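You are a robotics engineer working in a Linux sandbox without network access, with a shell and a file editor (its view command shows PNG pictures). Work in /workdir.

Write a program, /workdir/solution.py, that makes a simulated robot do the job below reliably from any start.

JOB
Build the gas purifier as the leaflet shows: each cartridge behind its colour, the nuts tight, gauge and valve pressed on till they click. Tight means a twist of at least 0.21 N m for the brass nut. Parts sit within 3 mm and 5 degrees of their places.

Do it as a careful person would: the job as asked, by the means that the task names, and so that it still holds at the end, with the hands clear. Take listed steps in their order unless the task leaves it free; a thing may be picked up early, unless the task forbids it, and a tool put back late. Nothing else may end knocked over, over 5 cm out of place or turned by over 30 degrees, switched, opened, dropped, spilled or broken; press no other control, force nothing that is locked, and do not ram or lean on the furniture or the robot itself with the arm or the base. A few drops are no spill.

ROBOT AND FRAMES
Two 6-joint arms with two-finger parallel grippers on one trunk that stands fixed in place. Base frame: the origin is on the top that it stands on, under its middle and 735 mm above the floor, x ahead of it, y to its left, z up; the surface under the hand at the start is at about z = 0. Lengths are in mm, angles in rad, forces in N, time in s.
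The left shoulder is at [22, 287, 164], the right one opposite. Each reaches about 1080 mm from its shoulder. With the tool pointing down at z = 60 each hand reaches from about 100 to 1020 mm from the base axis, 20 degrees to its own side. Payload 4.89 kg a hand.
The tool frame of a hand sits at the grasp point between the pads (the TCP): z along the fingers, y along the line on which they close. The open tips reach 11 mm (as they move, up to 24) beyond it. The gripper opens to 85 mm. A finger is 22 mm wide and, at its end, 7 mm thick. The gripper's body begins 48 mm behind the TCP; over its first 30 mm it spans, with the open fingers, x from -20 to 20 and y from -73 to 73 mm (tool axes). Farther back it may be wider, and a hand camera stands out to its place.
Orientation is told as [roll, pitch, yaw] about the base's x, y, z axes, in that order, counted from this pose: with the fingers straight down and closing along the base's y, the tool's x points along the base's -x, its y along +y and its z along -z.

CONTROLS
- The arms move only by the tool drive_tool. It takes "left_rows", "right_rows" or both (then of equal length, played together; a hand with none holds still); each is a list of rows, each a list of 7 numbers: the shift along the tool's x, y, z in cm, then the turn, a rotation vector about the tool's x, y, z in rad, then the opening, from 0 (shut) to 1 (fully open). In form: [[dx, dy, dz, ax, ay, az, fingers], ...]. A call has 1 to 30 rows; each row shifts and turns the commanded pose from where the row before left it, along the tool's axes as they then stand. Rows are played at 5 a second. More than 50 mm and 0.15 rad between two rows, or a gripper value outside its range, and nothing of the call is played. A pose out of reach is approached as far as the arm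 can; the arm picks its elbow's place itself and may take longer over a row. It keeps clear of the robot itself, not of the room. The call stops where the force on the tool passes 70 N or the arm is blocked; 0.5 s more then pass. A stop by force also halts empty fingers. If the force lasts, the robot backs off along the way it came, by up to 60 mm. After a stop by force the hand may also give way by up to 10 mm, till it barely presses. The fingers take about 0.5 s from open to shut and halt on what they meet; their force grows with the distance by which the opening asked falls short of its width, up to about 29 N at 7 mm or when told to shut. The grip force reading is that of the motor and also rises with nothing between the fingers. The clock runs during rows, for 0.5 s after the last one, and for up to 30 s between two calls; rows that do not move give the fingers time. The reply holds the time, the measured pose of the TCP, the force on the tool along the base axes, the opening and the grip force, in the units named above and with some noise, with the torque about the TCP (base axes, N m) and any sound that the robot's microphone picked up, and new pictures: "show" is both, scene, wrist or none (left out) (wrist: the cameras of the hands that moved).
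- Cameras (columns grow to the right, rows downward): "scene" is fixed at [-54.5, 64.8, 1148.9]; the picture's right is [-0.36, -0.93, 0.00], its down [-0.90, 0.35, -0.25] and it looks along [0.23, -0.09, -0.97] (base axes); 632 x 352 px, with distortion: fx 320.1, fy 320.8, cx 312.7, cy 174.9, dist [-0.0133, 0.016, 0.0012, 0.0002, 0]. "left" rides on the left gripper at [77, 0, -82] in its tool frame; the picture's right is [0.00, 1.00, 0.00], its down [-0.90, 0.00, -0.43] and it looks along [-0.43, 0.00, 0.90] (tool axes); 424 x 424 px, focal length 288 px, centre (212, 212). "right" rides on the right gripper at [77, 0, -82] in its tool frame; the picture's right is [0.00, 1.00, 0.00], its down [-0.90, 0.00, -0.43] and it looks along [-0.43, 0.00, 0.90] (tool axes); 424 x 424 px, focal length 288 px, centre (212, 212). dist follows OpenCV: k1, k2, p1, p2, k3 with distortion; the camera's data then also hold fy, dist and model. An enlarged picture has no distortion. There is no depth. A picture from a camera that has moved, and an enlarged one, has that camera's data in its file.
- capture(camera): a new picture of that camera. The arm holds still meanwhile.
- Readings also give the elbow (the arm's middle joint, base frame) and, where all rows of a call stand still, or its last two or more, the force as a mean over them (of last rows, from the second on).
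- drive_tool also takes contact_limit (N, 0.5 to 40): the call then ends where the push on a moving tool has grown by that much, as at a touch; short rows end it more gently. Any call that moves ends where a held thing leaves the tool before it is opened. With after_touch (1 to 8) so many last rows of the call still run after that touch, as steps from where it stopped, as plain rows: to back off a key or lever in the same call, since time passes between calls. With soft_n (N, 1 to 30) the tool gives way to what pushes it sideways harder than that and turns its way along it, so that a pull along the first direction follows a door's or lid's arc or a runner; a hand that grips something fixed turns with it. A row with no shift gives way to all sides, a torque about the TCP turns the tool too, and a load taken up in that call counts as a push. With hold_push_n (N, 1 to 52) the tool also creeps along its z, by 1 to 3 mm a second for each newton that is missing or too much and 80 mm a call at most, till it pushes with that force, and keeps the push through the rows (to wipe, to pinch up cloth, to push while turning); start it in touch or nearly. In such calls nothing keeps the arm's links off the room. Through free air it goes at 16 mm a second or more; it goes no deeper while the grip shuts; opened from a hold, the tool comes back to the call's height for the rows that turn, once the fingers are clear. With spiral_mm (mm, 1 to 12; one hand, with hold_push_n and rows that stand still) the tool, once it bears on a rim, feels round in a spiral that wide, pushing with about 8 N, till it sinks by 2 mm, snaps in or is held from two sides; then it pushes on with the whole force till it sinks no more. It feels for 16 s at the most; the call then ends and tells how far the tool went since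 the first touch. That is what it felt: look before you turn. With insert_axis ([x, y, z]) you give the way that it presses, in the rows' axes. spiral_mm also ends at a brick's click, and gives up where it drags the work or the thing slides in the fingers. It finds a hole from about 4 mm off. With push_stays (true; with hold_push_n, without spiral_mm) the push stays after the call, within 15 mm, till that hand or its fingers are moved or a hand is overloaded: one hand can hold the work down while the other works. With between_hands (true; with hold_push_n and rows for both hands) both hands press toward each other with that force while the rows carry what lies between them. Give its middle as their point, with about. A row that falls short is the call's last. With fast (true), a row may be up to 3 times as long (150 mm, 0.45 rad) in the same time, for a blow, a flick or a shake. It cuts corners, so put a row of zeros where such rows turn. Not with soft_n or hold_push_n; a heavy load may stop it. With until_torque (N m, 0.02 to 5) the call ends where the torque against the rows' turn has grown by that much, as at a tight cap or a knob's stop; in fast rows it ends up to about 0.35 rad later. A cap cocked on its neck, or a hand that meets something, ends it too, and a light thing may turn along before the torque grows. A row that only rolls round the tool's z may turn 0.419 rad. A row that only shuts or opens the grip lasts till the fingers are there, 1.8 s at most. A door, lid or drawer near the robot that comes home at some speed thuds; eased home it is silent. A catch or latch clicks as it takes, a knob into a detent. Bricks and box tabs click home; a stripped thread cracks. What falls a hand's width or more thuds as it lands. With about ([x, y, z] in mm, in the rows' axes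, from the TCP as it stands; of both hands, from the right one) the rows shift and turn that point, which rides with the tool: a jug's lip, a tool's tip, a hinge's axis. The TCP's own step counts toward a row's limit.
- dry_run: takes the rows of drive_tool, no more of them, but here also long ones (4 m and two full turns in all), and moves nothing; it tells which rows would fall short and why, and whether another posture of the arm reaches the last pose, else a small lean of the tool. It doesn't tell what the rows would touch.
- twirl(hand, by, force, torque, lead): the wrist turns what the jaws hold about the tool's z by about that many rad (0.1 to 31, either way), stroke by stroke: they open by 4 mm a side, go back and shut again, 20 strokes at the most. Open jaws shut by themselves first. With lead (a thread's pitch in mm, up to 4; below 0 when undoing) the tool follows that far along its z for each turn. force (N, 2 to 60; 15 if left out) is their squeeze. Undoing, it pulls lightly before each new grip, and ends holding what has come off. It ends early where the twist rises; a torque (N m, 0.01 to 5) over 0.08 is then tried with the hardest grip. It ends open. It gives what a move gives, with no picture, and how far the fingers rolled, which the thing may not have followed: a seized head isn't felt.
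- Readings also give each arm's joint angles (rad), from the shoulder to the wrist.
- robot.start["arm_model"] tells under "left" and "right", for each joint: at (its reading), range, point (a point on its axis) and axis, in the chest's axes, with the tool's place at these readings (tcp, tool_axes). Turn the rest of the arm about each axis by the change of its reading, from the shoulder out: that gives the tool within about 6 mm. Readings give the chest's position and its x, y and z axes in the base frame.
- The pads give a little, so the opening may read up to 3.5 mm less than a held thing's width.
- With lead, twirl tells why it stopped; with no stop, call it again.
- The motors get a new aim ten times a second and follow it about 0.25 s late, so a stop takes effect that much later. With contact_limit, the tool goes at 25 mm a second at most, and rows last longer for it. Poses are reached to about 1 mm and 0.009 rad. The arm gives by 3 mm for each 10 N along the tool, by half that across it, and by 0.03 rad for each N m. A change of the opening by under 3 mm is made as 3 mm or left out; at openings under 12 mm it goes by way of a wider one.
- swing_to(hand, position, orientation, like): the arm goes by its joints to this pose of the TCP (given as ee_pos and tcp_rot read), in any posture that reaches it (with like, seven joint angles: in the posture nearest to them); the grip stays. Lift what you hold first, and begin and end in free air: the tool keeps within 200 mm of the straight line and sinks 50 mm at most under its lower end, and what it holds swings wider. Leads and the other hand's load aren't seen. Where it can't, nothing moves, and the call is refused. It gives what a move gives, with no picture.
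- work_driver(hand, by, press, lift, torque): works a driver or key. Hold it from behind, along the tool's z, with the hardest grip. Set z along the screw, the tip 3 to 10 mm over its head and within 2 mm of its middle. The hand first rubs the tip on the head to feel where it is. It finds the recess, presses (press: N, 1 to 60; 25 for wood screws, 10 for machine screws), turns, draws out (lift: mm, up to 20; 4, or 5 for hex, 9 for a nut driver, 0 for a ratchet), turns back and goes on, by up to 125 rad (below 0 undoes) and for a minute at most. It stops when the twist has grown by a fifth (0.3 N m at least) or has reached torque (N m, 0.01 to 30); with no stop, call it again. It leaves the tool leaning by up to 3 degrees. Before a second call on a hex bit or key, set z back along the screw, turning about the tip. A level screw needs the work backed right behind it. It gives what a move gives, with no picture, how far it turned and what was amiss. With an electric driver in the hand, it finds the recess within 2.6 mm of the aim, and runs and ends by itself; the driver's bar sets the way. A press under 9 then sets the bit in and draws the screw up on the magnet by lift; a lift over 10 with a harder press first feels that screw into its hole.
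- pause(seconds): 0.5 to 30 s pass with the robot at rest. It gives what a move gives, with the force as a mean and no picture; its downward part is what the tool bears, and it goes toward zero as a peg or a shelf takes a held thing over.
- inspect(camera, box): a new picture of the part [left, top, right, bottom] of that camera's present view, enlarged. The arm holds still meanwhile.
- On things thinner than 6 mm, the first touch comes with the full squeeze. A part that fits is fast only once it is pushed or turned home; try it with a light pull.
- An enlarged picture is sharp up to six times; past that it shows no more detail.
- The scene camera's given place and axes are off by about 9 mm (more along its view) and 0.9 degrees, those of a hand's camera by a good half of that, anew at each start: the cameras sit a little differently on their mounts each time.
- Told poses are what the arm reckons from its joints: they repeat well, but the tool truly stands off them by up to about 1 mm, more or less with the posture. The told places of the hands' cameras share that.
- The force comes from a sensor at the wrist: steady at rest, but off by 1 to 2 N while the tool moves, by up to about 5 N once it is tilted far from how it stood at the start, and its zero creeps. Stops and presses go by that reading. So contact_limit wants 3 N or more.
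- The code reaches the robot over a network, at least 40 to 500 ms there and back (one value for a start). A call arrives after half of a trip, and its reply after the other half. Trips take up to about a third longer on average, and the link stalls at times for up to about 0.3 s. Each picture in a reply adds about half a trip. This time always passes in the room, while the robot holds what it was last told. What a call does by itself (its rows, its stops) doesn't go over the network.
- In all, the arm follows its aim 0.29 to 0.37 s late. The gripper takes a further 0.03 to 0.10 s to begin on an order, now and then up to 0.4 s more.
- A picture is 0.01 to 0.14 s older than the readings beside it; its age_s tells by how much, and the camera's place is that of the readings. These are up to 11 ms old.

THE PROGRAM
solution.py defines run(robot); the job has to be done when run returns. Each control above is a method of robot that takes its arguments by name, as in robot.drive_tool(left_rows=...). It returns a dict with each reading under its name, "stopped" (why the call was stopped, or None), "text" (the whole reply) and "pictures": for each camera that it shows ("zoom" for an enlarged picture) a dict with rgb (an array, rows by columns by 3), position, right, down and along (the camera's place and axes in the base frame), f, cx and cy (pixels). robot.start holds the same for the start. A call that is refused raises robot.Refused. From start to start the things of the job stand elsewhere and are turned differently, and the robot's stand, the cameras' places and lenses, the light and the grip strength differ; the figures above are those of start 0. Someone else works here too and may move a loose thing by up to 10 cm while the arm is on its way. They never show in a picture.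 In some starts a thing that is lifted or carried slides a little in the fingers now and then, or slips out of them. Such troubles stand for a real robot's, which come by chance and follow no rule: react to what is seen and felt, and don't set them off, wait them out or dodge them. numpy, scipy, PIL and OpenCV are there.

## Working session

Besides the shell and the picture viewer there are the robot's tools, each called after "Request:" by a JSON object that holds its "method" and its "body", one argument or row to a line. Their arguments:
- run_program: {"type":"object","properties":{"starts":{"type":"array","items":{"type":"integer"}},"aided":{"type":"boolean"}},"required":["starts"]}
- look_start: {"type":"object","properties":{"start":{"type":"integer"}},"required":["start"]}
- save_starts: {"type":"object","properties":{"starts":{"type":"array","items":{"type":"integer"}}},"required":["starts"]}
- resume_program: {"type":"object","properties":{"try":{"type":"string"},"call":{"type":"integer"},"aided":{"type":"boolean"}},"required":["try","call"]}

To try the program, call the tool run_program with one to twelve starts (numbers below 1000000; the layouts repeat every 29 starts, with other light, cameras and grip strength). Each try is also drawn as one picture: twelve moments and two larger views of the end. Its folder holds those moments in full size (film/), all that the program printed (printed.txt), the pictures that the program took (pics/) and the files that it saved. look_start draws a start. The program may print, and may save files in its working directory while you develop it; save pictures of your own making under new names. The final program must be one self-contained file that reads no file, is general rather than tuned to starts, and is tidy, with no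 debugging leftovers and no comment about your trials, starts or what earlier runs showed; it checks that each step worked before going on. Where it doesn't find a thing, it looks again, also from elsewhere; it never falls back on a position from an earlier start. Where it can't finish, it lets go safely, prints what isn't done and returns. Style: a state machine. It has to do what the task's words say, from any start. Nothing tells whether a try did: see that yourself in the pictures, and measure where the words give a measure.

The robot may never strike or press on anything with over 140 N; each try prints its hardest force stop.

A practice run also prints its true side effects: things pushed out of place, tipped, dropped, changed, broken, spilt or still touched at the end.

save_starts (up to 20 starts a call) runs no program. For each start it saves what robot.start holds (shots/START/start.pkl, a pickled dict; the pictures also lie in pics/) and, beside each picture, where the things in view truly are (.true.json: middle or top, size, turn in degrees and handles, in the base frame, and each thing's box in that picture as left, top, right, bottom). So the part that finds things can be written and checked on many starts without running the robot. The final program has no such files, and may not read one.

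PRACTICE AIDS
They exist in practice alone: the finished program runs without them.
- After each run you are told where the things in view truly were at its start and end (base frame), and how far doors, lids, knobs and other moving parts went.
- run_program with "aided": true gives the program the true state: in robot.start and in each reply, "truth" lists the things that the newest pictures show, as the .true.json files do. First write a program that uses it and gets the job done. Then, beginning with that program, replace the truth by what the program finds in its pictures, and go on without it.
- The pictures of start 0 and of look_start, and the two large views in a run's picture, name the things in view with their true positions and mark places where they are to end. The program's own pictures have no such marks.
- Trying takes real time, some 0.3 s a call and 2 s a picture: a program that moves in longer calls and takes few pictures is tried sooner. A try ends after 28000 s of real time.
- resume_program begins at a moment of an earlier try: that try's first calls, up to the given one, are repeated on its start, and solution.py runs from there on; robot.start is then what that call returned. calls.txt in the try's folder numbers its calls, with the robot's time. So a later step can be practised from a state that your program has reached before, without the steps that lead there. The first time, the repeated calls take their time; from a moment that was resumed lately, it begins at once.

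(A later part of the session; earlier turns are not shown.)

```bash
cd /workdir && grep -B14 -A1 "lower TROUBLE" runs/030_start16/log.txt | cut -c1-190; echo ------; grep -n -m1 -B3 -A28 "left the tool" runs/030_start18/log.txt | cut -c1-190; echo ...; grep "choose>" runs/030_start18/log.txt | tail -32 | cut -c1-170
```

```text
       s41 measure_resting d[0.2, -1.0, 0.0] ax[0.0, 0.0, 0.0] sh0.77 err [0.1, 1.6, 0.0] tilt 0 | err [0.3, 0.6, 0.0] tilt 0
95 t224 s40 approach>GRASP cpu1 oxygen[219.3, 299.6, 0.0]
100 t231 s42 grasp>CARRY cpu0 oxygen[-0.7, 0.0, 76.2][0.0, -0.0, -1.0] open 29.6
       s43 measure_held d[0.2, 0.2, -2.9] ax[-0.006, -0.006, 0.0] sh1.0 err [0.3, -0.1, 3.6] tilt 0 | err [0.5, 0.1, 0.7] tilt 0
112 t246 s43 carry>ALIGN cpu1 oxygen[-1.3, 0.0, 79.1][0.008, 0.0, -1.0] open 29.6
114 t249 s44 align>LOWER cpu0 
       feel True oxygen[304.4, 29.9, 63.5] [1.2, 0.3, -0.5]
       s44 measure_held d[0.2, 0.1, -2.9] ax[-0.006, -0.006, 0.0] sh1.0 err [0.2, 0.7, 3.4] tilt 0 | err [0.3, 0.8, 0.5] tilt 0
     121 drive_tool 267.7 stopped in row 10 (right hand): it sank and bears again, or is held from two sides; the commanded pose is now the measured one ['the right tool went since the first
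       feel True oxygen[304.7, 31.0, 38.7] [-0.5, -0.6, 0.8]
       s45 measure_held d[-0.3, -0.3, 0.8] ax[0.011, 0.011, -0.0] sh1.0 err [0.4, 1.0, 3.6] tilt 0 | err [0.0, 0.7, 4.4] tilt 0
     125 drive_tool 275.4 stopped in row 10 (right hand): it sank and bears again, or is held from two sides; the commanded pose is now the measured one ['the right tool went since the first
       feel True oxygen[304.2, 29.1, 42.5] [-0.2, 0.3, 0.3]
       s46 measure_held d[-0.5, -0.5, 1.5] ax[0.017, 0.017, -0.0] sh1.0 err [0.8, 0.9, 3.7] tilt 0 | err [0.3, 0.5, 5.2] tilt 0
118 t253 lower TROUBLE the oxygen cartridge does not go down on its place
128 t278 s47 recover>CARRY cpu0 
------
90-       s71 measure_resting d[-0.1, 0.0, 0.0] ax[0.0, 0.0, 0.0] sh0.80 err [-0.6, 0.2, -0.5] tilt 0 | err [-0.7, 0.3, -0.5] tilt 0
91-222 t431 s70 approach>GRASP cpu1 lid[230.3, -406.7, 0.0]
92-227 t438 s72 grasp>CARRY cpu0 lid[-8.9, -0.0, 25.9][0.48, -0.0, -0.877] open 49.6
93:     237 drive_tool 452.4 stopped in row 4 (right hand): the held thing left the tool; the commanded pose is now the measured one ['heard: thud']
94-236 t451 carry TROUBLE the lid slipped out of the fingers
95-237 t452 s73 recover>CHOOSE cpu0 
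96-238 t454 s73 choose>SEARCH cpu0 
97-238 t454 s73 search>CHOOSE cpu1 target [340.0, -308.0, 25.0] last lid[398.6, -427.8, 0.0] missing []
98-242 t461 s75 choose>APPROACH cpu0 #9 lid[398.6, -427.8, 0.0] right park 0.56 pick z[0.0, 0.0, -1.0] r22/26 -> (0.0, 80.0)
99-       s75 measure_resting d[1.1, -0.9, 0.0] ax[0.0, 0.0, 0.0] sh0.45 err [1.6, 3.2, -0.5] tilt 180 | err [2.7, 2.4, -0.5] tilt 180
100-       s76 measure_resting d[0.5, 0.7, 0.0] ax[0.0, 0.0, 0.0] sh0.41 err [2.7, 2.4, -0.5] tilt 180 | err [3.2, 3.1, -0.5] tilt 180
101-242 t461 s75 approach>GRASP cpu1 lid[400.2, -427.9, 0.0]
102-247 t468 s77 grasp>CARRY cpu0 lid[-0.4, -0.0, 26.1][0.002, -0.0, -1.0] open 50.0
103-       s78 measure_held d[0.0, 0.0, -0.1] ax[0.001, 0.001, 0.0] sh1.0 err [-2.7, -3.3, 0.2] tilt 180 | err [-2.7, -3.3, 0.1] tilt 180
104-254 t478 s78 carry>ALIGN cpu1 lid[-0.4, 0.0, 26.2][0.001, 0.0, -1.0] open 49.2
105-257 t486 s79 align>LOWER cpu0 
106-       feel True lid[303.8, 10.3, 154.2] [0.1, 0.3, 1.2]
107-       s79 measure_held d[0.0, 0.0, -0.1] ax[-0.001, -0.001, -0.0] sh1.0 err [-3.2, -2.7, -0.2] tilt 180 | err [-3.2, -2.7, -0.3] tilt 180
108-     261 drive_tool 496.7 stopped in row 10 (right hand): it sank and bears again, or is held from two sides; the commanded pose is now the measured one ['the right tool went since the f
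109-       feel True lid[301.2, 7.7, 130.3] [-0.2, -0.2, 0.4]
110-       s80 measure_held d[0.0, 0.0, -0.1] ax[0.004, 0.004, -0.0] sh1.0 err [-2.8, -2.3, -0.1] tilt 180 | err [-2.8, -2.3, -0.2] tilt 180
111-     265 drive_tool 506.9 stopped in row 10 (right hand): it sank and bears again, or is held from two sides; the commanded pose is now the measured one ['the right tool went since the f
112-       feel True lid[302.1, 6.7, 130.3] [0.2, -0.1, 0.5]
113-       s81 measure_held d[-0.0, -0.0, 0.2] ax[-0.002, -0.002, -0.0] sh1.0 err [-2.9, -3.4, -0.1] tilt 180 | err [-2.9, -3.4, 0.1] tilt 180
114-258 t488 lower TROUBLE the lid does not go down on its place
115-268 t509 s82 recover>CARRY cpu0 
116-       s82 measure_held d[-0.0, -0.0, 0.2] ax[-0.004, -0.007, -0.0] sh1.0 err [-2.0, -2.9, 0.8] tilt 180 | err [-2.0, -3.0, 1.0] tilt 180
117-269 t512 s82 carry>SET_DOWN cpu0 lid[-0.5, 0.0, 25.9][0.01, 0.0, -1.0] open 49.2
118-       feel True lid[400.9, -428.2, 21.4] [0.2, 0.0, -0.3]
119-271 t515 s83 set_down>CHOOSE cpu0 
120-275 t522 s83 choose>APPROACH cpu0 #10 lid[400.9, -428.2, -0.0] right park 0.56 pick z[0.0, 0.0, -1.0] r21/40 -> (0.0, 80.0)
121-275 t522 s83 approach>CHOOSE cpu0 lid[400.9, -428.2, -0.0] lost [] last valve[460.2, -380.7, 11.5][-0.381, 0.919, 0.1]
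...
118 t267 s46 choose>APPROACH cpu0 #3 drying[224.0, 262.5, 0.0] right park 0.56 pick z[0.0, 0.0, -1.0] r40/34 -> (0.0, 80.0)
142 t304 s52 choose>APPROACH cpu0 #4 sleeve[82.3, -65.0, 0.0] right park 0.56 pick z[0.0, 0.0, -1.0] r26/31 -> (0.0, 80.0)
169 t350 s58 choose>APPROACH cpu0 #5 sleeve[173.5, -75.3, 0.0] right park 0.56 pick z[0.0, 0.0, -1.0] r37/33 -> (0.0, 0.0)
195 t389 s64 choose>APPROACH cpu0 #6 sleeve[437.3, 156.7, 0.0] right park 0.56 pick z[0.0, 0.0, -1.0] r35/33 -> (0.0, -80.0)
222 t431 s70 choose>APPROACH cpu1 #7 lid[231.6, -405.8, 0.0] right park 0.56 pick z[-0.46, -0.12, -0.88] r31/28 -> (0.0, 80.0)
238 t454 s73 choose>SEARCH cpu0 
242 t461 s75 choose>APPROACH cpu0 #9 lid[398.6, -427.8, 0.0] right park 0.56 pick z[0.0, 0.0, -1.0] r22/26 -> (0.0, 80.0)
275 t522 s83 choose>APPROACH cpu0 #10 lid[400.9, -428.2, -0.0] right park 0.56 pick z[0.0, 0.0, -1.0] r21/40 -> (0.0, 80.0)
279 t525 s85 choose>APPROACH cpu0 #11 lid[400.9, -428.2, -0.0] right park 0.56 pick z[0.0, 0.0, -1.0] r33/40 -> (0.0, 80.0)
314 t585 s93 choose>APPROACH cpu0 #12 lid[390.4, -433.1, -0.0] right park 0.56 pick z[0.0, 0.0, -1.0] r40/36 -> (0.0, 80.0)
350 t647 s101 choose>APPROACH cpu0 #13 lid[390.5, -433.8, -0.0] right park 0.56 pick z[0.0, 0.0, -1.0] r40/26 -> (0.0, 80.0)
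387 t708 s109 choose>APPROACH cpu0 #14 lid[390.6, -435.1, -0.0] right park 0.56 pick z[0.0, 0.0, -1.0] r28/40 -> (0.0, 80.0)
427 t772 s117 choose>APPROACH cpu0 #15 lid[388.2, -436.3, -0.0] right park 0.56 pick z[0.0, 0.0, -1.0] r33/40 -> (0.0, 80.0)
453 t812 s122 choose>APPROACH cpu0 #16 lid[385.9, -435.6, -0.0] right park 0.56 pick z[0.0, 0.0, -1.0] r29/40 -> (0.0, 80.0)
460 t819 s125 choose>APPROACH cpu0 #17 lid[384.0, -434.2, 0.0] right park 0.56 pick z[0.0, 0.0, -1.0] r31/40 -> (0.0, 80.0)
493 t878 s133 choose>APPROACH cpu0 #18 lid[379.5, -437.1, -0.0] right park 0.56 pick z[0.0, 0.0, -1.0] r40/18 -> (0.0, 80.0)
525 t938 s141 choose>APPROACH cpu0 #19 lid[382.0, -435.8, -0.0] right park 0.56 pick z[0.0, 0.0, -1.0] r40/18 -> (0.0, 80.0)
562 t1005 s149 choose>APPROACH cpu0 #20 lid[383.8, -435.7, -0.0] right park 0.56 pick z[0.0, 0.0, -1.0] r40/14 -> (0.0, 80.0)
591 t1053 s156 choose>SEARCH cpu0 
593 t1055 s157 choose>SEARCH cpu0 
597 t1062 s159 choose>APPROACH cpu0 #23 lid[428.2, 57.8, 0.0] right park 0.56 pick z[0.0, 0.0, -1.0] r13/14 -> (0.0, 80.0)
620 t1095 s165 choose>APPROACH cpu0 #24 lid[364.5, -241.2, 0.0] right park 0.56 pick z[0.0, 0.0, -1.0] r33/33 -> (0.0, 0.0)
642 t1132 s171 choose>APPROACH cpu1 #25 lid[157.2, -313.2, 0.0] right park 0.56 pick z[-0.12, -0.46, -0.88] r40/35 -> (0.0, -80.0)
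664 t1167 s176 choose>APPROACH cpu0 #26 lid[120.4, -99.9, 0.0] right park 0.56 pick z[0.0, 0.0, -1.0] r27/33 -> (0.0, -80.0)
684 t1198 s182 choose>APPROACH cpu2 #27 nut[308.7, -431.3, 0.0] right park 0.56 pick z[-0.25, 0.0, -0.97] r40/40 -> nut[360.0, -440.0, 0.0]
703 t1228 s186 choose>APPROACH cpu0 #28 nut[360.3, -440.4, 0.0] right park 0.56 pick z[0.0, 0.0, -1.0] r40/23 -> (0.0, 80.0)
745 t1448 s192 choose>APPROACH cpu2 #29 nut[126.1, -210.6, 0.0] right park 0.56 pick z[-0.17, -0.17, -0.97] r27/37 -> nut[120.0, -100.0, 0.0]
764 t1479 s196 choose>APPROACH cpu0 #30 nut[120.0, -100.0, 0.0] right park 0.56 pick z[0.0, 0.0, -1.0] r28/25 -> (0.0, 0.0)
809 t1696 s202 choose>APPROACH cpu2 #31 nut[176.7, -191.3, 0.0] right park 0.56 pick z[-0.24, -0.06, -0.97] r30/40 -> nut[120.0, -140.0, 0.0]
827 t1724 s206 choose>APPROACH cpu0 #32 nut[121.1, -139.9, 0.0] right park 0.56 pick z[0.0, 0.0, -1.0] r40/25 -> (0.0, -80.0)
868 t1945 s212 choose>APPROACH cpu0 #33 gauge[286.5, -314.5, 0.0] right park 0.56 pick z[0.0, 0.0, -1.0] r21/17 -> (-64.0, 40.0)
906 t1994 s218 choose>WITHDRAW cpu4 
```

```bash
cd /workdir && ls && wc -l src/*.py && cat src/h_job.py
```

```text
__pycache__
dev
mk.sh
pics
runs
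shots
solution.py
src
start0
v
   194 src/a_kin.py
   108 src/b_space.py
   288 src/c_view.py
   166 src/d1_manifold.py
    96 src/d2_boards.py
   167 src/d3_parts.py
   213 src/d4_finding.py
   267 src/e_motion.py
   195 src/f_cell.py
   308 src/g_plan.py
   448 src/h_job.py
  2450 total


# ---------------------------------------------------------------- the job

FIRST_LOOKS = ((-0.1, 0.0), (-0.6, 0.0), (-0.6, 0.5))
OVERVIEWS = {"right": ((0.0, -0.55), (0.0, -0.1), (0.6, -0.1), (0.6, -0.6), (1.15, -0.6), (1.15, -0.2), (-0.6, -0.6)),
             "left": ((0.5, -0.6), (0.5, -0.1), (0.0, -0.1), (0.0, -0.55), (-0.7, -0.6))}
CALIBRATION_VIEWS = 8
CALIBRATION_RANGE, SEARCH_RANGE, CLOSE_RANGE = (250.0, 370.0), (260.0, 420.0), (190.0, 300.0)
MOST_SEARCHES, MOST_PLANS, MOST_TROUBLES = 16, 60, 25
FEEL_BEYOND, LIGHT_PULL, PRESS_FORCES = 14.0, 4.0, (24.0, 32.0, 40.0)
THREAD_PITCH, THREAD_START, TIGHT_TORQUE = 1.25, 151.5, 0.3
STARTING_PUSH, STARTING_TURN = 6.0, 2.0
SEAT_TOLERANCE, MOST_SWING = 2.5, 0.06


class State(Enum):
    SURVEY = auto()
    CALIBRATE = auto()
    CHOOSE = auto()
    SEARCH = auto()
    APPROACH = auto()
    GRASP = auto()
    CARRY = auto()
    SET_DOWN = auto()
    ALIGN = auto()
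    LOWER = auto()
    THREAD = auto()
    TIGHTEN = auto()
    PRESS = auto()
    RELEASE = auto()
    VERIFY = auto()
    RECOVER = auto()
    WITHDRAW = auto()
    DONE = auto()


class Job:
    """The state machine: each state is a method of its name that gives the next state."""

    def __init__(self, robot):
        self.cell = Cell(robot)
        self.steps = None
        self.plan, self.plans_made, self.troubles = None, 0, 0
        self.shunned, self.searched, self.views = [], [], []
        self.searches_left = MOST_SEARCHES
        self.grip, self.fastened = None, False

    def run(self):
        state = State.SURVEY
        while state is not State.DONE:
            try:
                state = getattr(self, state.name.lower())()
            except Trouble as trouble:
                print(f"{state.name.lower()}: {trouble}")
                self.troubles += 1
                if self.plan and state is not State.CARRY:
                    self.shun(self.plan.pick if state in (State.APPROACH, State.GRASP) else self.plan.place)
                state = State.RECOVER if self.troubles < MOST_TROUBLES + 5 else State.WITHDRAW

    # -- getting to know the cell

    def survey(self):
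        """Looks over the table from high up. The arms turn only after a first look for tall things."""
        cell, self.views = self.cell, []
        for arm in cell.arms.values():
            inward = next((angle for angle in arm.joints[0] - np.arange(0, 1, 0.05)
                           if arm.clearance(high_pose(angle))[0] > 0), arm.joints[0])
            for lean, sway in FIRST_LOOKS:
                if arm.route(high_pose(inward, lean, sway)) is not None:
                    arm.travel(high_pose(inward, lean, sway))
                    self.views.append(cell.look(arm))
            cell.park(arm)
        self.take_stock(TALL_PARTS)
        for hand, poses in OVERVIEWS.items():
            for pose in poses + cell.random.normal(0, 0.15 * min(self.troubles, 1), np.shape(poses)):
                if cell.reach(cell.arms[hand], high_pose(*pose)):
                    self.views.append(cell.look(cell.arms[hand]))
            self.take_stock(TALL_PARTS if hand == "right" else ALL_PARTS)
        if cell.manifold is None:
            raise Trouble("the manifold is not to be seen")
        cell.floor = 0.0
        cell.widen_work_area([part.middle for part in cell.loose] + list(cell.manifold.envelope().corners()))
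        cell.map_bare_table(self.views)
        return State.CHOOSE

    def take_stock(self, kinds):
        """Finds the manifold, the leaflets and these kinds of part in the views so far."""
        cell = self.cell
        values, share = max(map(spot_manifold, self.views), key=lambda spotted: spotted[1], default=(None, 0.0))
        if share > 0.5:
            cell.manifold = Manifold(values)
            for view in self.views:
                cell.manifold.add_view(view)
            cell.manifold.calibrate(cell.arms)
            for view in self.views:
                view.refresh()
        points = raised_points(self.views)
        if cell.manifold is not None:
            points = points[cell.manifold.envelope().distance(points) > 20]
        cell.boards = find_boards(points)
        cell.loose = sight_parts(self.views, kinds, [], cell.fixed())

    def calibrate(self):
        """Measures the manifold and both cameras from close views, and reads the colour labels."""
        cell, manifold = self.cell, self.cell.manifold
        middle, front = manifold.point([-20, 0, 55]), -heading(manifold.yaw)
        for arm in cell.arms.values():
            views = []
            for _ in range(CALIBRATION_VIEWS):
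                if cell.go_to_see(arm, middle, CALIBRATION_RANGE, views):
                    views.append(cell.look(arm, manifold.envelope().corners()))
                    manifold.add_view(views[-1])
        manifold.calibrate(cell.arms)
        for hand in ("right", "right", "left", "left", "right"):
            arm, views = cell.arms[hand], [view for view, _ in manifold.views]
            if manifold.read_labels() is None and cell.go_to_see(arm, middle, SEARCH_RANGE, views, front):
                manifold.add_view(cell.look(arm, manifold.envelope().corners()))
        colours = manifold.read_labels()
        manifold.views.clear()
        if colours is None:
            self.troubles += MOST_TROUBLES // 3
            raise Trouble("the colour labels cannot be read")
        self.steps = [[Seat(CARTRIDGES[colour], rod) for colour, rod in zip(colours, RODS)],
                      *([Seat(kind, rod) for rod in RODS] for kind in (SLEEVE, LID, NUT)),
                      [Seat(VALVE, RELIEF_PORT), Seat(GAUGE, GAUGE_PORT)]]
        return State.CHOOSE

    def search(self):
        """Looks for the missing parts from one more place, and at what it finds from yet another."""
        cell, target = self.cell, self.search_target()
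        self.searched.append(target)
        self.searches_left -= 1
        view = self.look_at(target)
        for guess in cell.sight_missing([view]) if view else ():
            second = self.look_at(guess.middle)
            cell.add_found(cell.sight_missing([view, second] if second else [view], [guess.kind]))
        return State.CHOOSE

    def search_target(self):
        """Where a lost part was last seen, a faint likeness of one, or the nearest place that has been seen least."""
        cell = self.cell
        if cell.lost and len(self.searched) < 2:
            return at_height(cell.lost[-1].middle, 25.0)
        if self.views and len(self.searched) % 3 < 2:
            for hunch in cell.sight_missing(self.views, 3 * cell.missing(), FAINT_LIKENESS):
                if all(flat_distance(hunch.middle, target) > 40 for target in self.searched):
                    return hunch.middle
        spots = np.concatenate([TABLE_GRID, np.full(TABLE_GRID.shape[:2] + (1,), 25.0)], -1)[25::8, ::8]
        seen = np.zeros(spots.shape[:2])
        for view in self.views:
            sharpness = np.minimum(400 / np.linalg.norm(spots - view.place, axis=-1), 1.0) ** 2
            seen += sharpness * view.sample(view.without(cell.fixed() + cell.loose), view.project(spots))
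        centre = cell.lost[-1].middle if cell.lost else cell.manifold.point([0, 0, 0])
        cost = seen + np.linalg.norm(spots - centre, axis=-1) / 200
        for target in self.searched:
            cost += 3 * (np.linalg.norm(spots - target, axis=-1) < 90)
        bases = [Post(arm.kinematics.foot, 80.0, 100.0) for arm in cell.arms.values()]
        cost[np.min([thing.distance(spots) for thing in cell.fixed() + cell.loose + MAST + bases], 0) < 12] = np.inf
        return spots[np.unravel_index(cost.argmin(), cost.shape)]

    def look_at(self, target, points=None):
        """A view of the target from a new side, or None if neither hand gets a sight of it."""
        for hand in ("right", "left"):
            arm = self.cell.arms[hand]
            if self.cell.go_to_see(arm, target, SEARCH_RANGE, self.views):
                self.views.append(self.cell.look(arm, points))
                return self.views[-1]
        return None

    # -- deciding

    def choose(self):
        """Finds what is missing first; then plans the next move of the leaflet's first open step."""
        cell, self.plan = self.cell, None
        if self.troubles >= MOST_TROUBLES or self.plans_made >= MOST_PLANS:
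            return State.WITHDRAW
        if cell.missing() and self.searches_left > 0:
            return State.SEARCH
        if self.steps is None:
            return State.CALIBRATE
        if not cell.missing():
            self.searched, self.views, self.searches_left = [], [], MOST_SEARCHES
        seats = next(filter(None, ([seat for seat in step if not seat.done] for step in self.steps)), [])
        plans = (Planner(cell, self.shunned, thorough).next_plan(seats) for thorough in (False, True))
        self.plan, self.plans_made = best_of(filter(None, plans), FAIR_ROOM), self.plans_made + 1
        return State.APPROACH if self.plan else State.WITHDRAW

    # -- taking a part

    def approach(self):
        """Goes over the part, and looks from two heights whether it and its neighbours are still there."""
        cell, plan, arm = self.cell, self.plan, self.plan.arm
        cell.park(cell.arms[OTHER[arm.name]], plan.parking)
        arm.set_opening(plan.part.kind.opening)
        arm.travel(plan.pick.far_joints(arm))
        known, view = len(cell.loose), cell.look(arm)
        cell.recheck(view)
        if len(cell.loose) == known and self.follow_part(view, 16):
            arm.go(plan.pick.backed(plan.pick.clear), plan.pick.axes)
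            if self.follow_part(cell.look(arm, plan.part.corners()), 6):
                return State.GRASP
            arm.go(plan.pick.backed(plan.pick.far))
        if len(cell.loose) < known:
            self.views = [cell.look(arm)]
            cell.add_found(cell.sight_missing(self.views))
        return State.CHOOSE

    def follow_part(self, view, within):
        """Moves the grasp to where the view shows the part; False if a new plan is needed."""
        cell, plan, part = self.cell, self.plan, self.plan.part
        found = measure_resting(view, part, cell.fixed() + cell.loose, within)
        if found is None:
            self.shun(plan.pick)
            cell.lose(part)
            if sum(flat_distance(position, plan.pick.position) < 25 for _, position, _ in self.shunned) > 4:
                cell.look_alikes.append(part)
            return False
        axes = turn_between(part.axis * [1, 1, 0], found.axis * [1, 1, 0]) @ plan.pick.axes
        part.foot, part.axis = found.foot, found.axis
        picks = Planner(cell, []).stances(plan.arm, plan.parking, plan.hold, [(part.foot, axes)], [part])
        picks = [pick for pick in picks if pick.way @ plan.pick.way > 0.99]
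        if not picks or picks[0].room < min(plan.pick.room - 2, FAIR_ROOM):
            return False
        plan.pick = picks[0]
        return True

    def shun(self, stance):
        self.shunned.append((self.plan.arm.name, stance.position, stance.axes))

    def grasp(self):
        """Takes the part and lifts it."""
        plan = self.plan
        self.take(plan.part, plan.pick, plan.pick.position)
        self.cell.loose.remove(plan.part)
        plan.arm.go(plan.pick.backed(plan.pick.far))
        return State.CARRY

    def take(self, part, stance, position):
        """Comes down round the part, shuts the fingers, and notes how it shows between them."""
        arm, self.fastened = self.plan.arm, False
        arm.settle(position + stance.clear * stance.way, stance.axes)
        if arm.feel(-stance.way, stance.clear, 0.0, 3.0) and np.linalg.norm(arm.position - position) > 2:
            raise Trouble(f"the hand met something on its way to the {part.kind.name}")
        arm.settle(position, stance.axes)
        hold = part.into(arm.position, arm.axes)
        arm.set_opening(0)
        if not arm.grips(part.kind):
            raise Trouble(f"the fingers did not shut on the {part.kind.name}")
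        arm.held = Part(hold.kind, hold.foot * [1, 0, 1], unit(hold.axis * [1, 0, 1]))
        self.grip = Grip(self.cell.look(arm, arm.carried().corners()), arm.held)

    def check_grip(self):
        """Looks whether the part has moved between the pads; False if that cannot be told."""
        arm = self.plan.arm
        seen = self.grip.measure(self.cell.look(arm, self.grip.held.out_of(arm.position, arm.axes).corners()))
        arm.held = seen or arm.held
        return seen is not None

    def carry(self):
        """Takes the part over its place. One that has shifted too much to be fitted is taken back."""
        plan, arm = self.plan, self.plan.arm
        arm.travel(plan.place.far_joints(arm))
        seen = self.check_grip()
        if plan.seat and not (seen and np.linalg.norm(arm.held.axis - plan.hold.axis) < MOST_SWING):
            raise Trouble(f"the {plan.part.kind.name} has shifted in the fingers")
        return State.ALIGN if plan.seat else State.SET_DOWN

    # -- putting a part in its place

    def set_down(self):
        """Lowers the part until the table bears it, and lets go."""
        arm, place, outcome = self.plan.arm, self.plan.place, self.plan.outcome
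        axes = turn_between(place.axes @ arm.held.axis, outcome.axis) @ place.axes
        arm.go(outcome.foot - axes @ arm.held.foot + 30 * place.way, axes)
        if not arm.feel(-place.way, 30.0, FEEL_BEYOND):
            raise Trouble(f"the {outcome.kind.name} did not come to rest on the table")
        self.cell.loose.append(Part.resting(outcome.kind, arm.carried().middle, outcome.axis))
        self.let_go(place)
        return State.CHOOSE

    def let_go(self, stance):
        arm = self.plan.arm
        arm.held = None
        arm.set_opening(self.plan.part.kind.opening)
        self.draw_back(stance)

    def draw_back(self, stance):
        arm = self.plan.arm
        arm.go(arm.position + max((stance.backed(stance.far) - arm.position) @ stance.way, 0.0) * stance.way)

    def seat_point(self, height):
        return self.cell.manifold.point([*self.plan.seat.spot, height], self.plan.arm.name)

    def align(self):
        """Holds the part upright just over its rod or port."""
        plan, arm = self.plan, self.plan.arm
        axes = turn_between(plan.place.axes @ arm.held.axis, UP) @ plan.place.axes
        entry = self.seat_point(self.cell.manifold.pins[plan.seat.spot].top + 4)
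        arm.settle(entry - axes @ arm.held.foot, axes, arm.held.foot)
        return State.LOWER

    def lower(self):
        """Lowers the part until it bears; where that is on an edge, feels round for the way in."""
        arm, kind = self.plan.arm, self.plan.seat.kind
        deepest, highest = {NUT: (NUT.seat, THREAD_START + 1.8), GAUGE: (GAUGE.seat, PORT_TOP - 5),
                            VALVE: (VALVE.seat, PORT_TOP - 5)}.get(kind, (kind.seat, kind.seat + SEAT_TOLERANCE))
        for spiral in (3.0, 5.0, None):
            if not arm.feel(-UP, arm.carried().foot[2] - deepest, FEEL_BEYOND):
                break
            self.check_grip()
            if min(arm.carried().foot[2], self.grip.held.out_of(arm.position, arm.axes).foot[2]) < highest:
                return {NUT: State.THREAD, GAUGE: State.PRESS, VALVE: State.PRESS}.get(kind, State.RELEASE)
            if spiral:
                arm.push(9.0, spiral_mm=spiral, insert_axis=(-UP @ arm.axes).tolist())
                arm.go(arm.position + 2 * UP)
        raise Trouble(f"the {kind.name} does not go down on its place")

    def thread(self):
        """Starts the nut under a light push, and keeps hold of it until a light pull shows that it has caught."""
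        arm = self.plan.arm
        for _ in range(2):
            arm.push(STARTING_PUSH)
            ahead = arm.free_roll(STARTING_TURN)
            back = arm.free_roll(ahead - STARTING_TURN)
            for angle in filter(None, (back, ahead - back)):
                arm.roll(angle, hold_push_n=STARTING_PUSH)
            if self.holds_fast():
                return State.TIGHTEN
        raise Trouble("the nut does not catch the thread")

    def tighten(self):
        """Screws the nut down, setting the hand back on the rod's line between calls."""
        arm, hold = self.plan.arm, self.plan.hold
        height, arm.held = THREAD_START - 0.4, None
        for turns in (0.5, 2.5, 2.5, 1.5, 1.5, 1.5, 1.5):
            reply = self.cell.call("twirl", hand=arm.name, by=2 * np.pi * turns, lead=THREAD_PITCH,
                                   torque=TIGHT_TORQUE)
            arm.asked_opening = arm.opening
            self.fastened = "torque asked" in (reply["stopped"] or "")
            if self.fastened:
                return State.RELEASE
            if "nothing" in (reply["stopped"] or ""):
                break
            height = max(height - abs(reply["fingers rolled"]) / (2 * np.pi) * THREAD_PITCH, NUT.seat + 1)
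            arm.settle(self.seat_point(height + hold.foot[2]), turn_between(arm.axes[:, 2], -UP) @ arm.axes)
        raise Trouble("the nut does not come tight")

    def press(self):
        """Presses the gauge or valve on until it clicks, and tries it with a light pull."""
        arm = self.plan.arm
        for force in PRESS_FORCES:
            clicked = "snap" in arm.push(force)["text"]
            home = arm.carried().foot[2] < arm.held.kind.seat + SEAT_TOLERANCE
            self.fastened = (clicked or home) and self.holds_fast()
            if self.fastened:
                return State.RELEASE
        raise Trouble(f"the {arm.held.kind.name} does not click on")

    def holds_fast(self):
        """Whether the part in the hand stands a light pull."""
        arm = self.plan.arm
        for _ in range(14):
            arm.go(arm.position + 1.0 * UP)
            if arm.reading("force")[2] < -LIGHT_PULL:
                arm.go(arm.position - 1.5 * UP)
                return True
        return False

    def release(self):
        self.let_go(self.plan.place)
        return State.VERIFY

    def verify(self):
        """Checks in pictures that the part sits on its place. One that sits high or loose is taken again."""
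        cell, plan, arm, kind = self.cell, self.plan, self.plan.arm, self.plan.seat.kind
        part, seen, self.views = Part(kind, self.seat_point(kind.seat), UP), None, []
        with cell.supposing(None, Part(kind, part.at(8.0), UP)):
            for again in range(3):
                if again and not cell.go_to_see(arm, part.at(kind.height), CLOSE_RANGE, self.views):
                    break
                self.views.append(cell.look(arm, part.corners()))
                seen = measure_seated(self.views[-1], part, cell.loose[:-1] + cell.boards) or seen
                if seen and abs(seen.foot[2] - part.foot[2]) < SEAT_TOLERANCE:
                    break
            if seen:
                arm.travel(plan.place.far_joints(arm))
        if seen is None:
            cell.lose(Part.resting(kind, part.foot, UP))
            return State.CHOOSE
        rise = seen.foot[2] - part.foot[2]
        if rise < SEAT_TOLERANCE + 1.5 if self.fastened else rise < SEAT_TOLERANCE and kind not in FASTENERS:
            plan.seat.done = True
            cell.fitted.append(part)
            self.searches_left += 2
            return State.CHOOSE
        self.troubles += 1
        if self.troubles >= MOST_TROUBLES:
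            return State.WITHDRAW
        self.take(seen, plan.place, plan.place.position + rise * UP)
        return State.LOWER

    # -- setbacks and the end

    def recover(self):
        """Backs the hand away. A part still in it goes back on the table; any other is sought anew."""
        cell, plan = self.cell, self.plan
        if plan is None:
            return State.CHOOSE if cell.surroundings else State.SURVEY
        arm, kind = plan.arm, plan.part.kind
        gaps = [flat_distance(stance.position, arm.position) for stance in (plan.pick, plan.place)]
        stance = (plan.pick, plan.place)[int(np.argmin(gaps))] if min(gaps) < 60 else None
        taken = plan.part not in cell.loose and kind in cell.missing()
        on_seat = taken and plan.seat and gaps[1] < 25
        if arm.held and arm.grips(kind):
            if stance:
                self.draw_back(stance)
            self.plan = Planner(cell, self.shunned).put_back(plan)
            return State.CARRY if self.plan else State.WITHDRAW
        if on_seat:
            return State.RELEASE
        if taken:
            cell.lose(Part.resting(kind, arm.position, UP))
        arm.held = None
        arm.set_opening(kind.opening)
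        if stance:
            self.draw_back(stance)
        return State.CHOOSE

    def withdraw(self):
        """Leaves the hands empty and high over the work, and tells what is not done."""
        for arm in self.cell.arms.values():
            try:
                if arm.held:
                    arm.feel(-UP, arm.carried().corners()[:, 2].min(), FEEL_BEYOND)
                    kind, arm.held = arm.held.kind, None
                    arm.set_opening(kind.opening)
                self.cell.park(arm)
            except Trouble as trouble:
                print(trouble)
        left = ["all of it"] if self.steps is None else [seat.kind.name for step in self.steps for seat in step
                                                         if not seat.done]
        print(f"Not done: {', '.join(left)}." if left else "The purifier is built.")
        return State.DONE


def run(robot):
    Job(robot).run()
```

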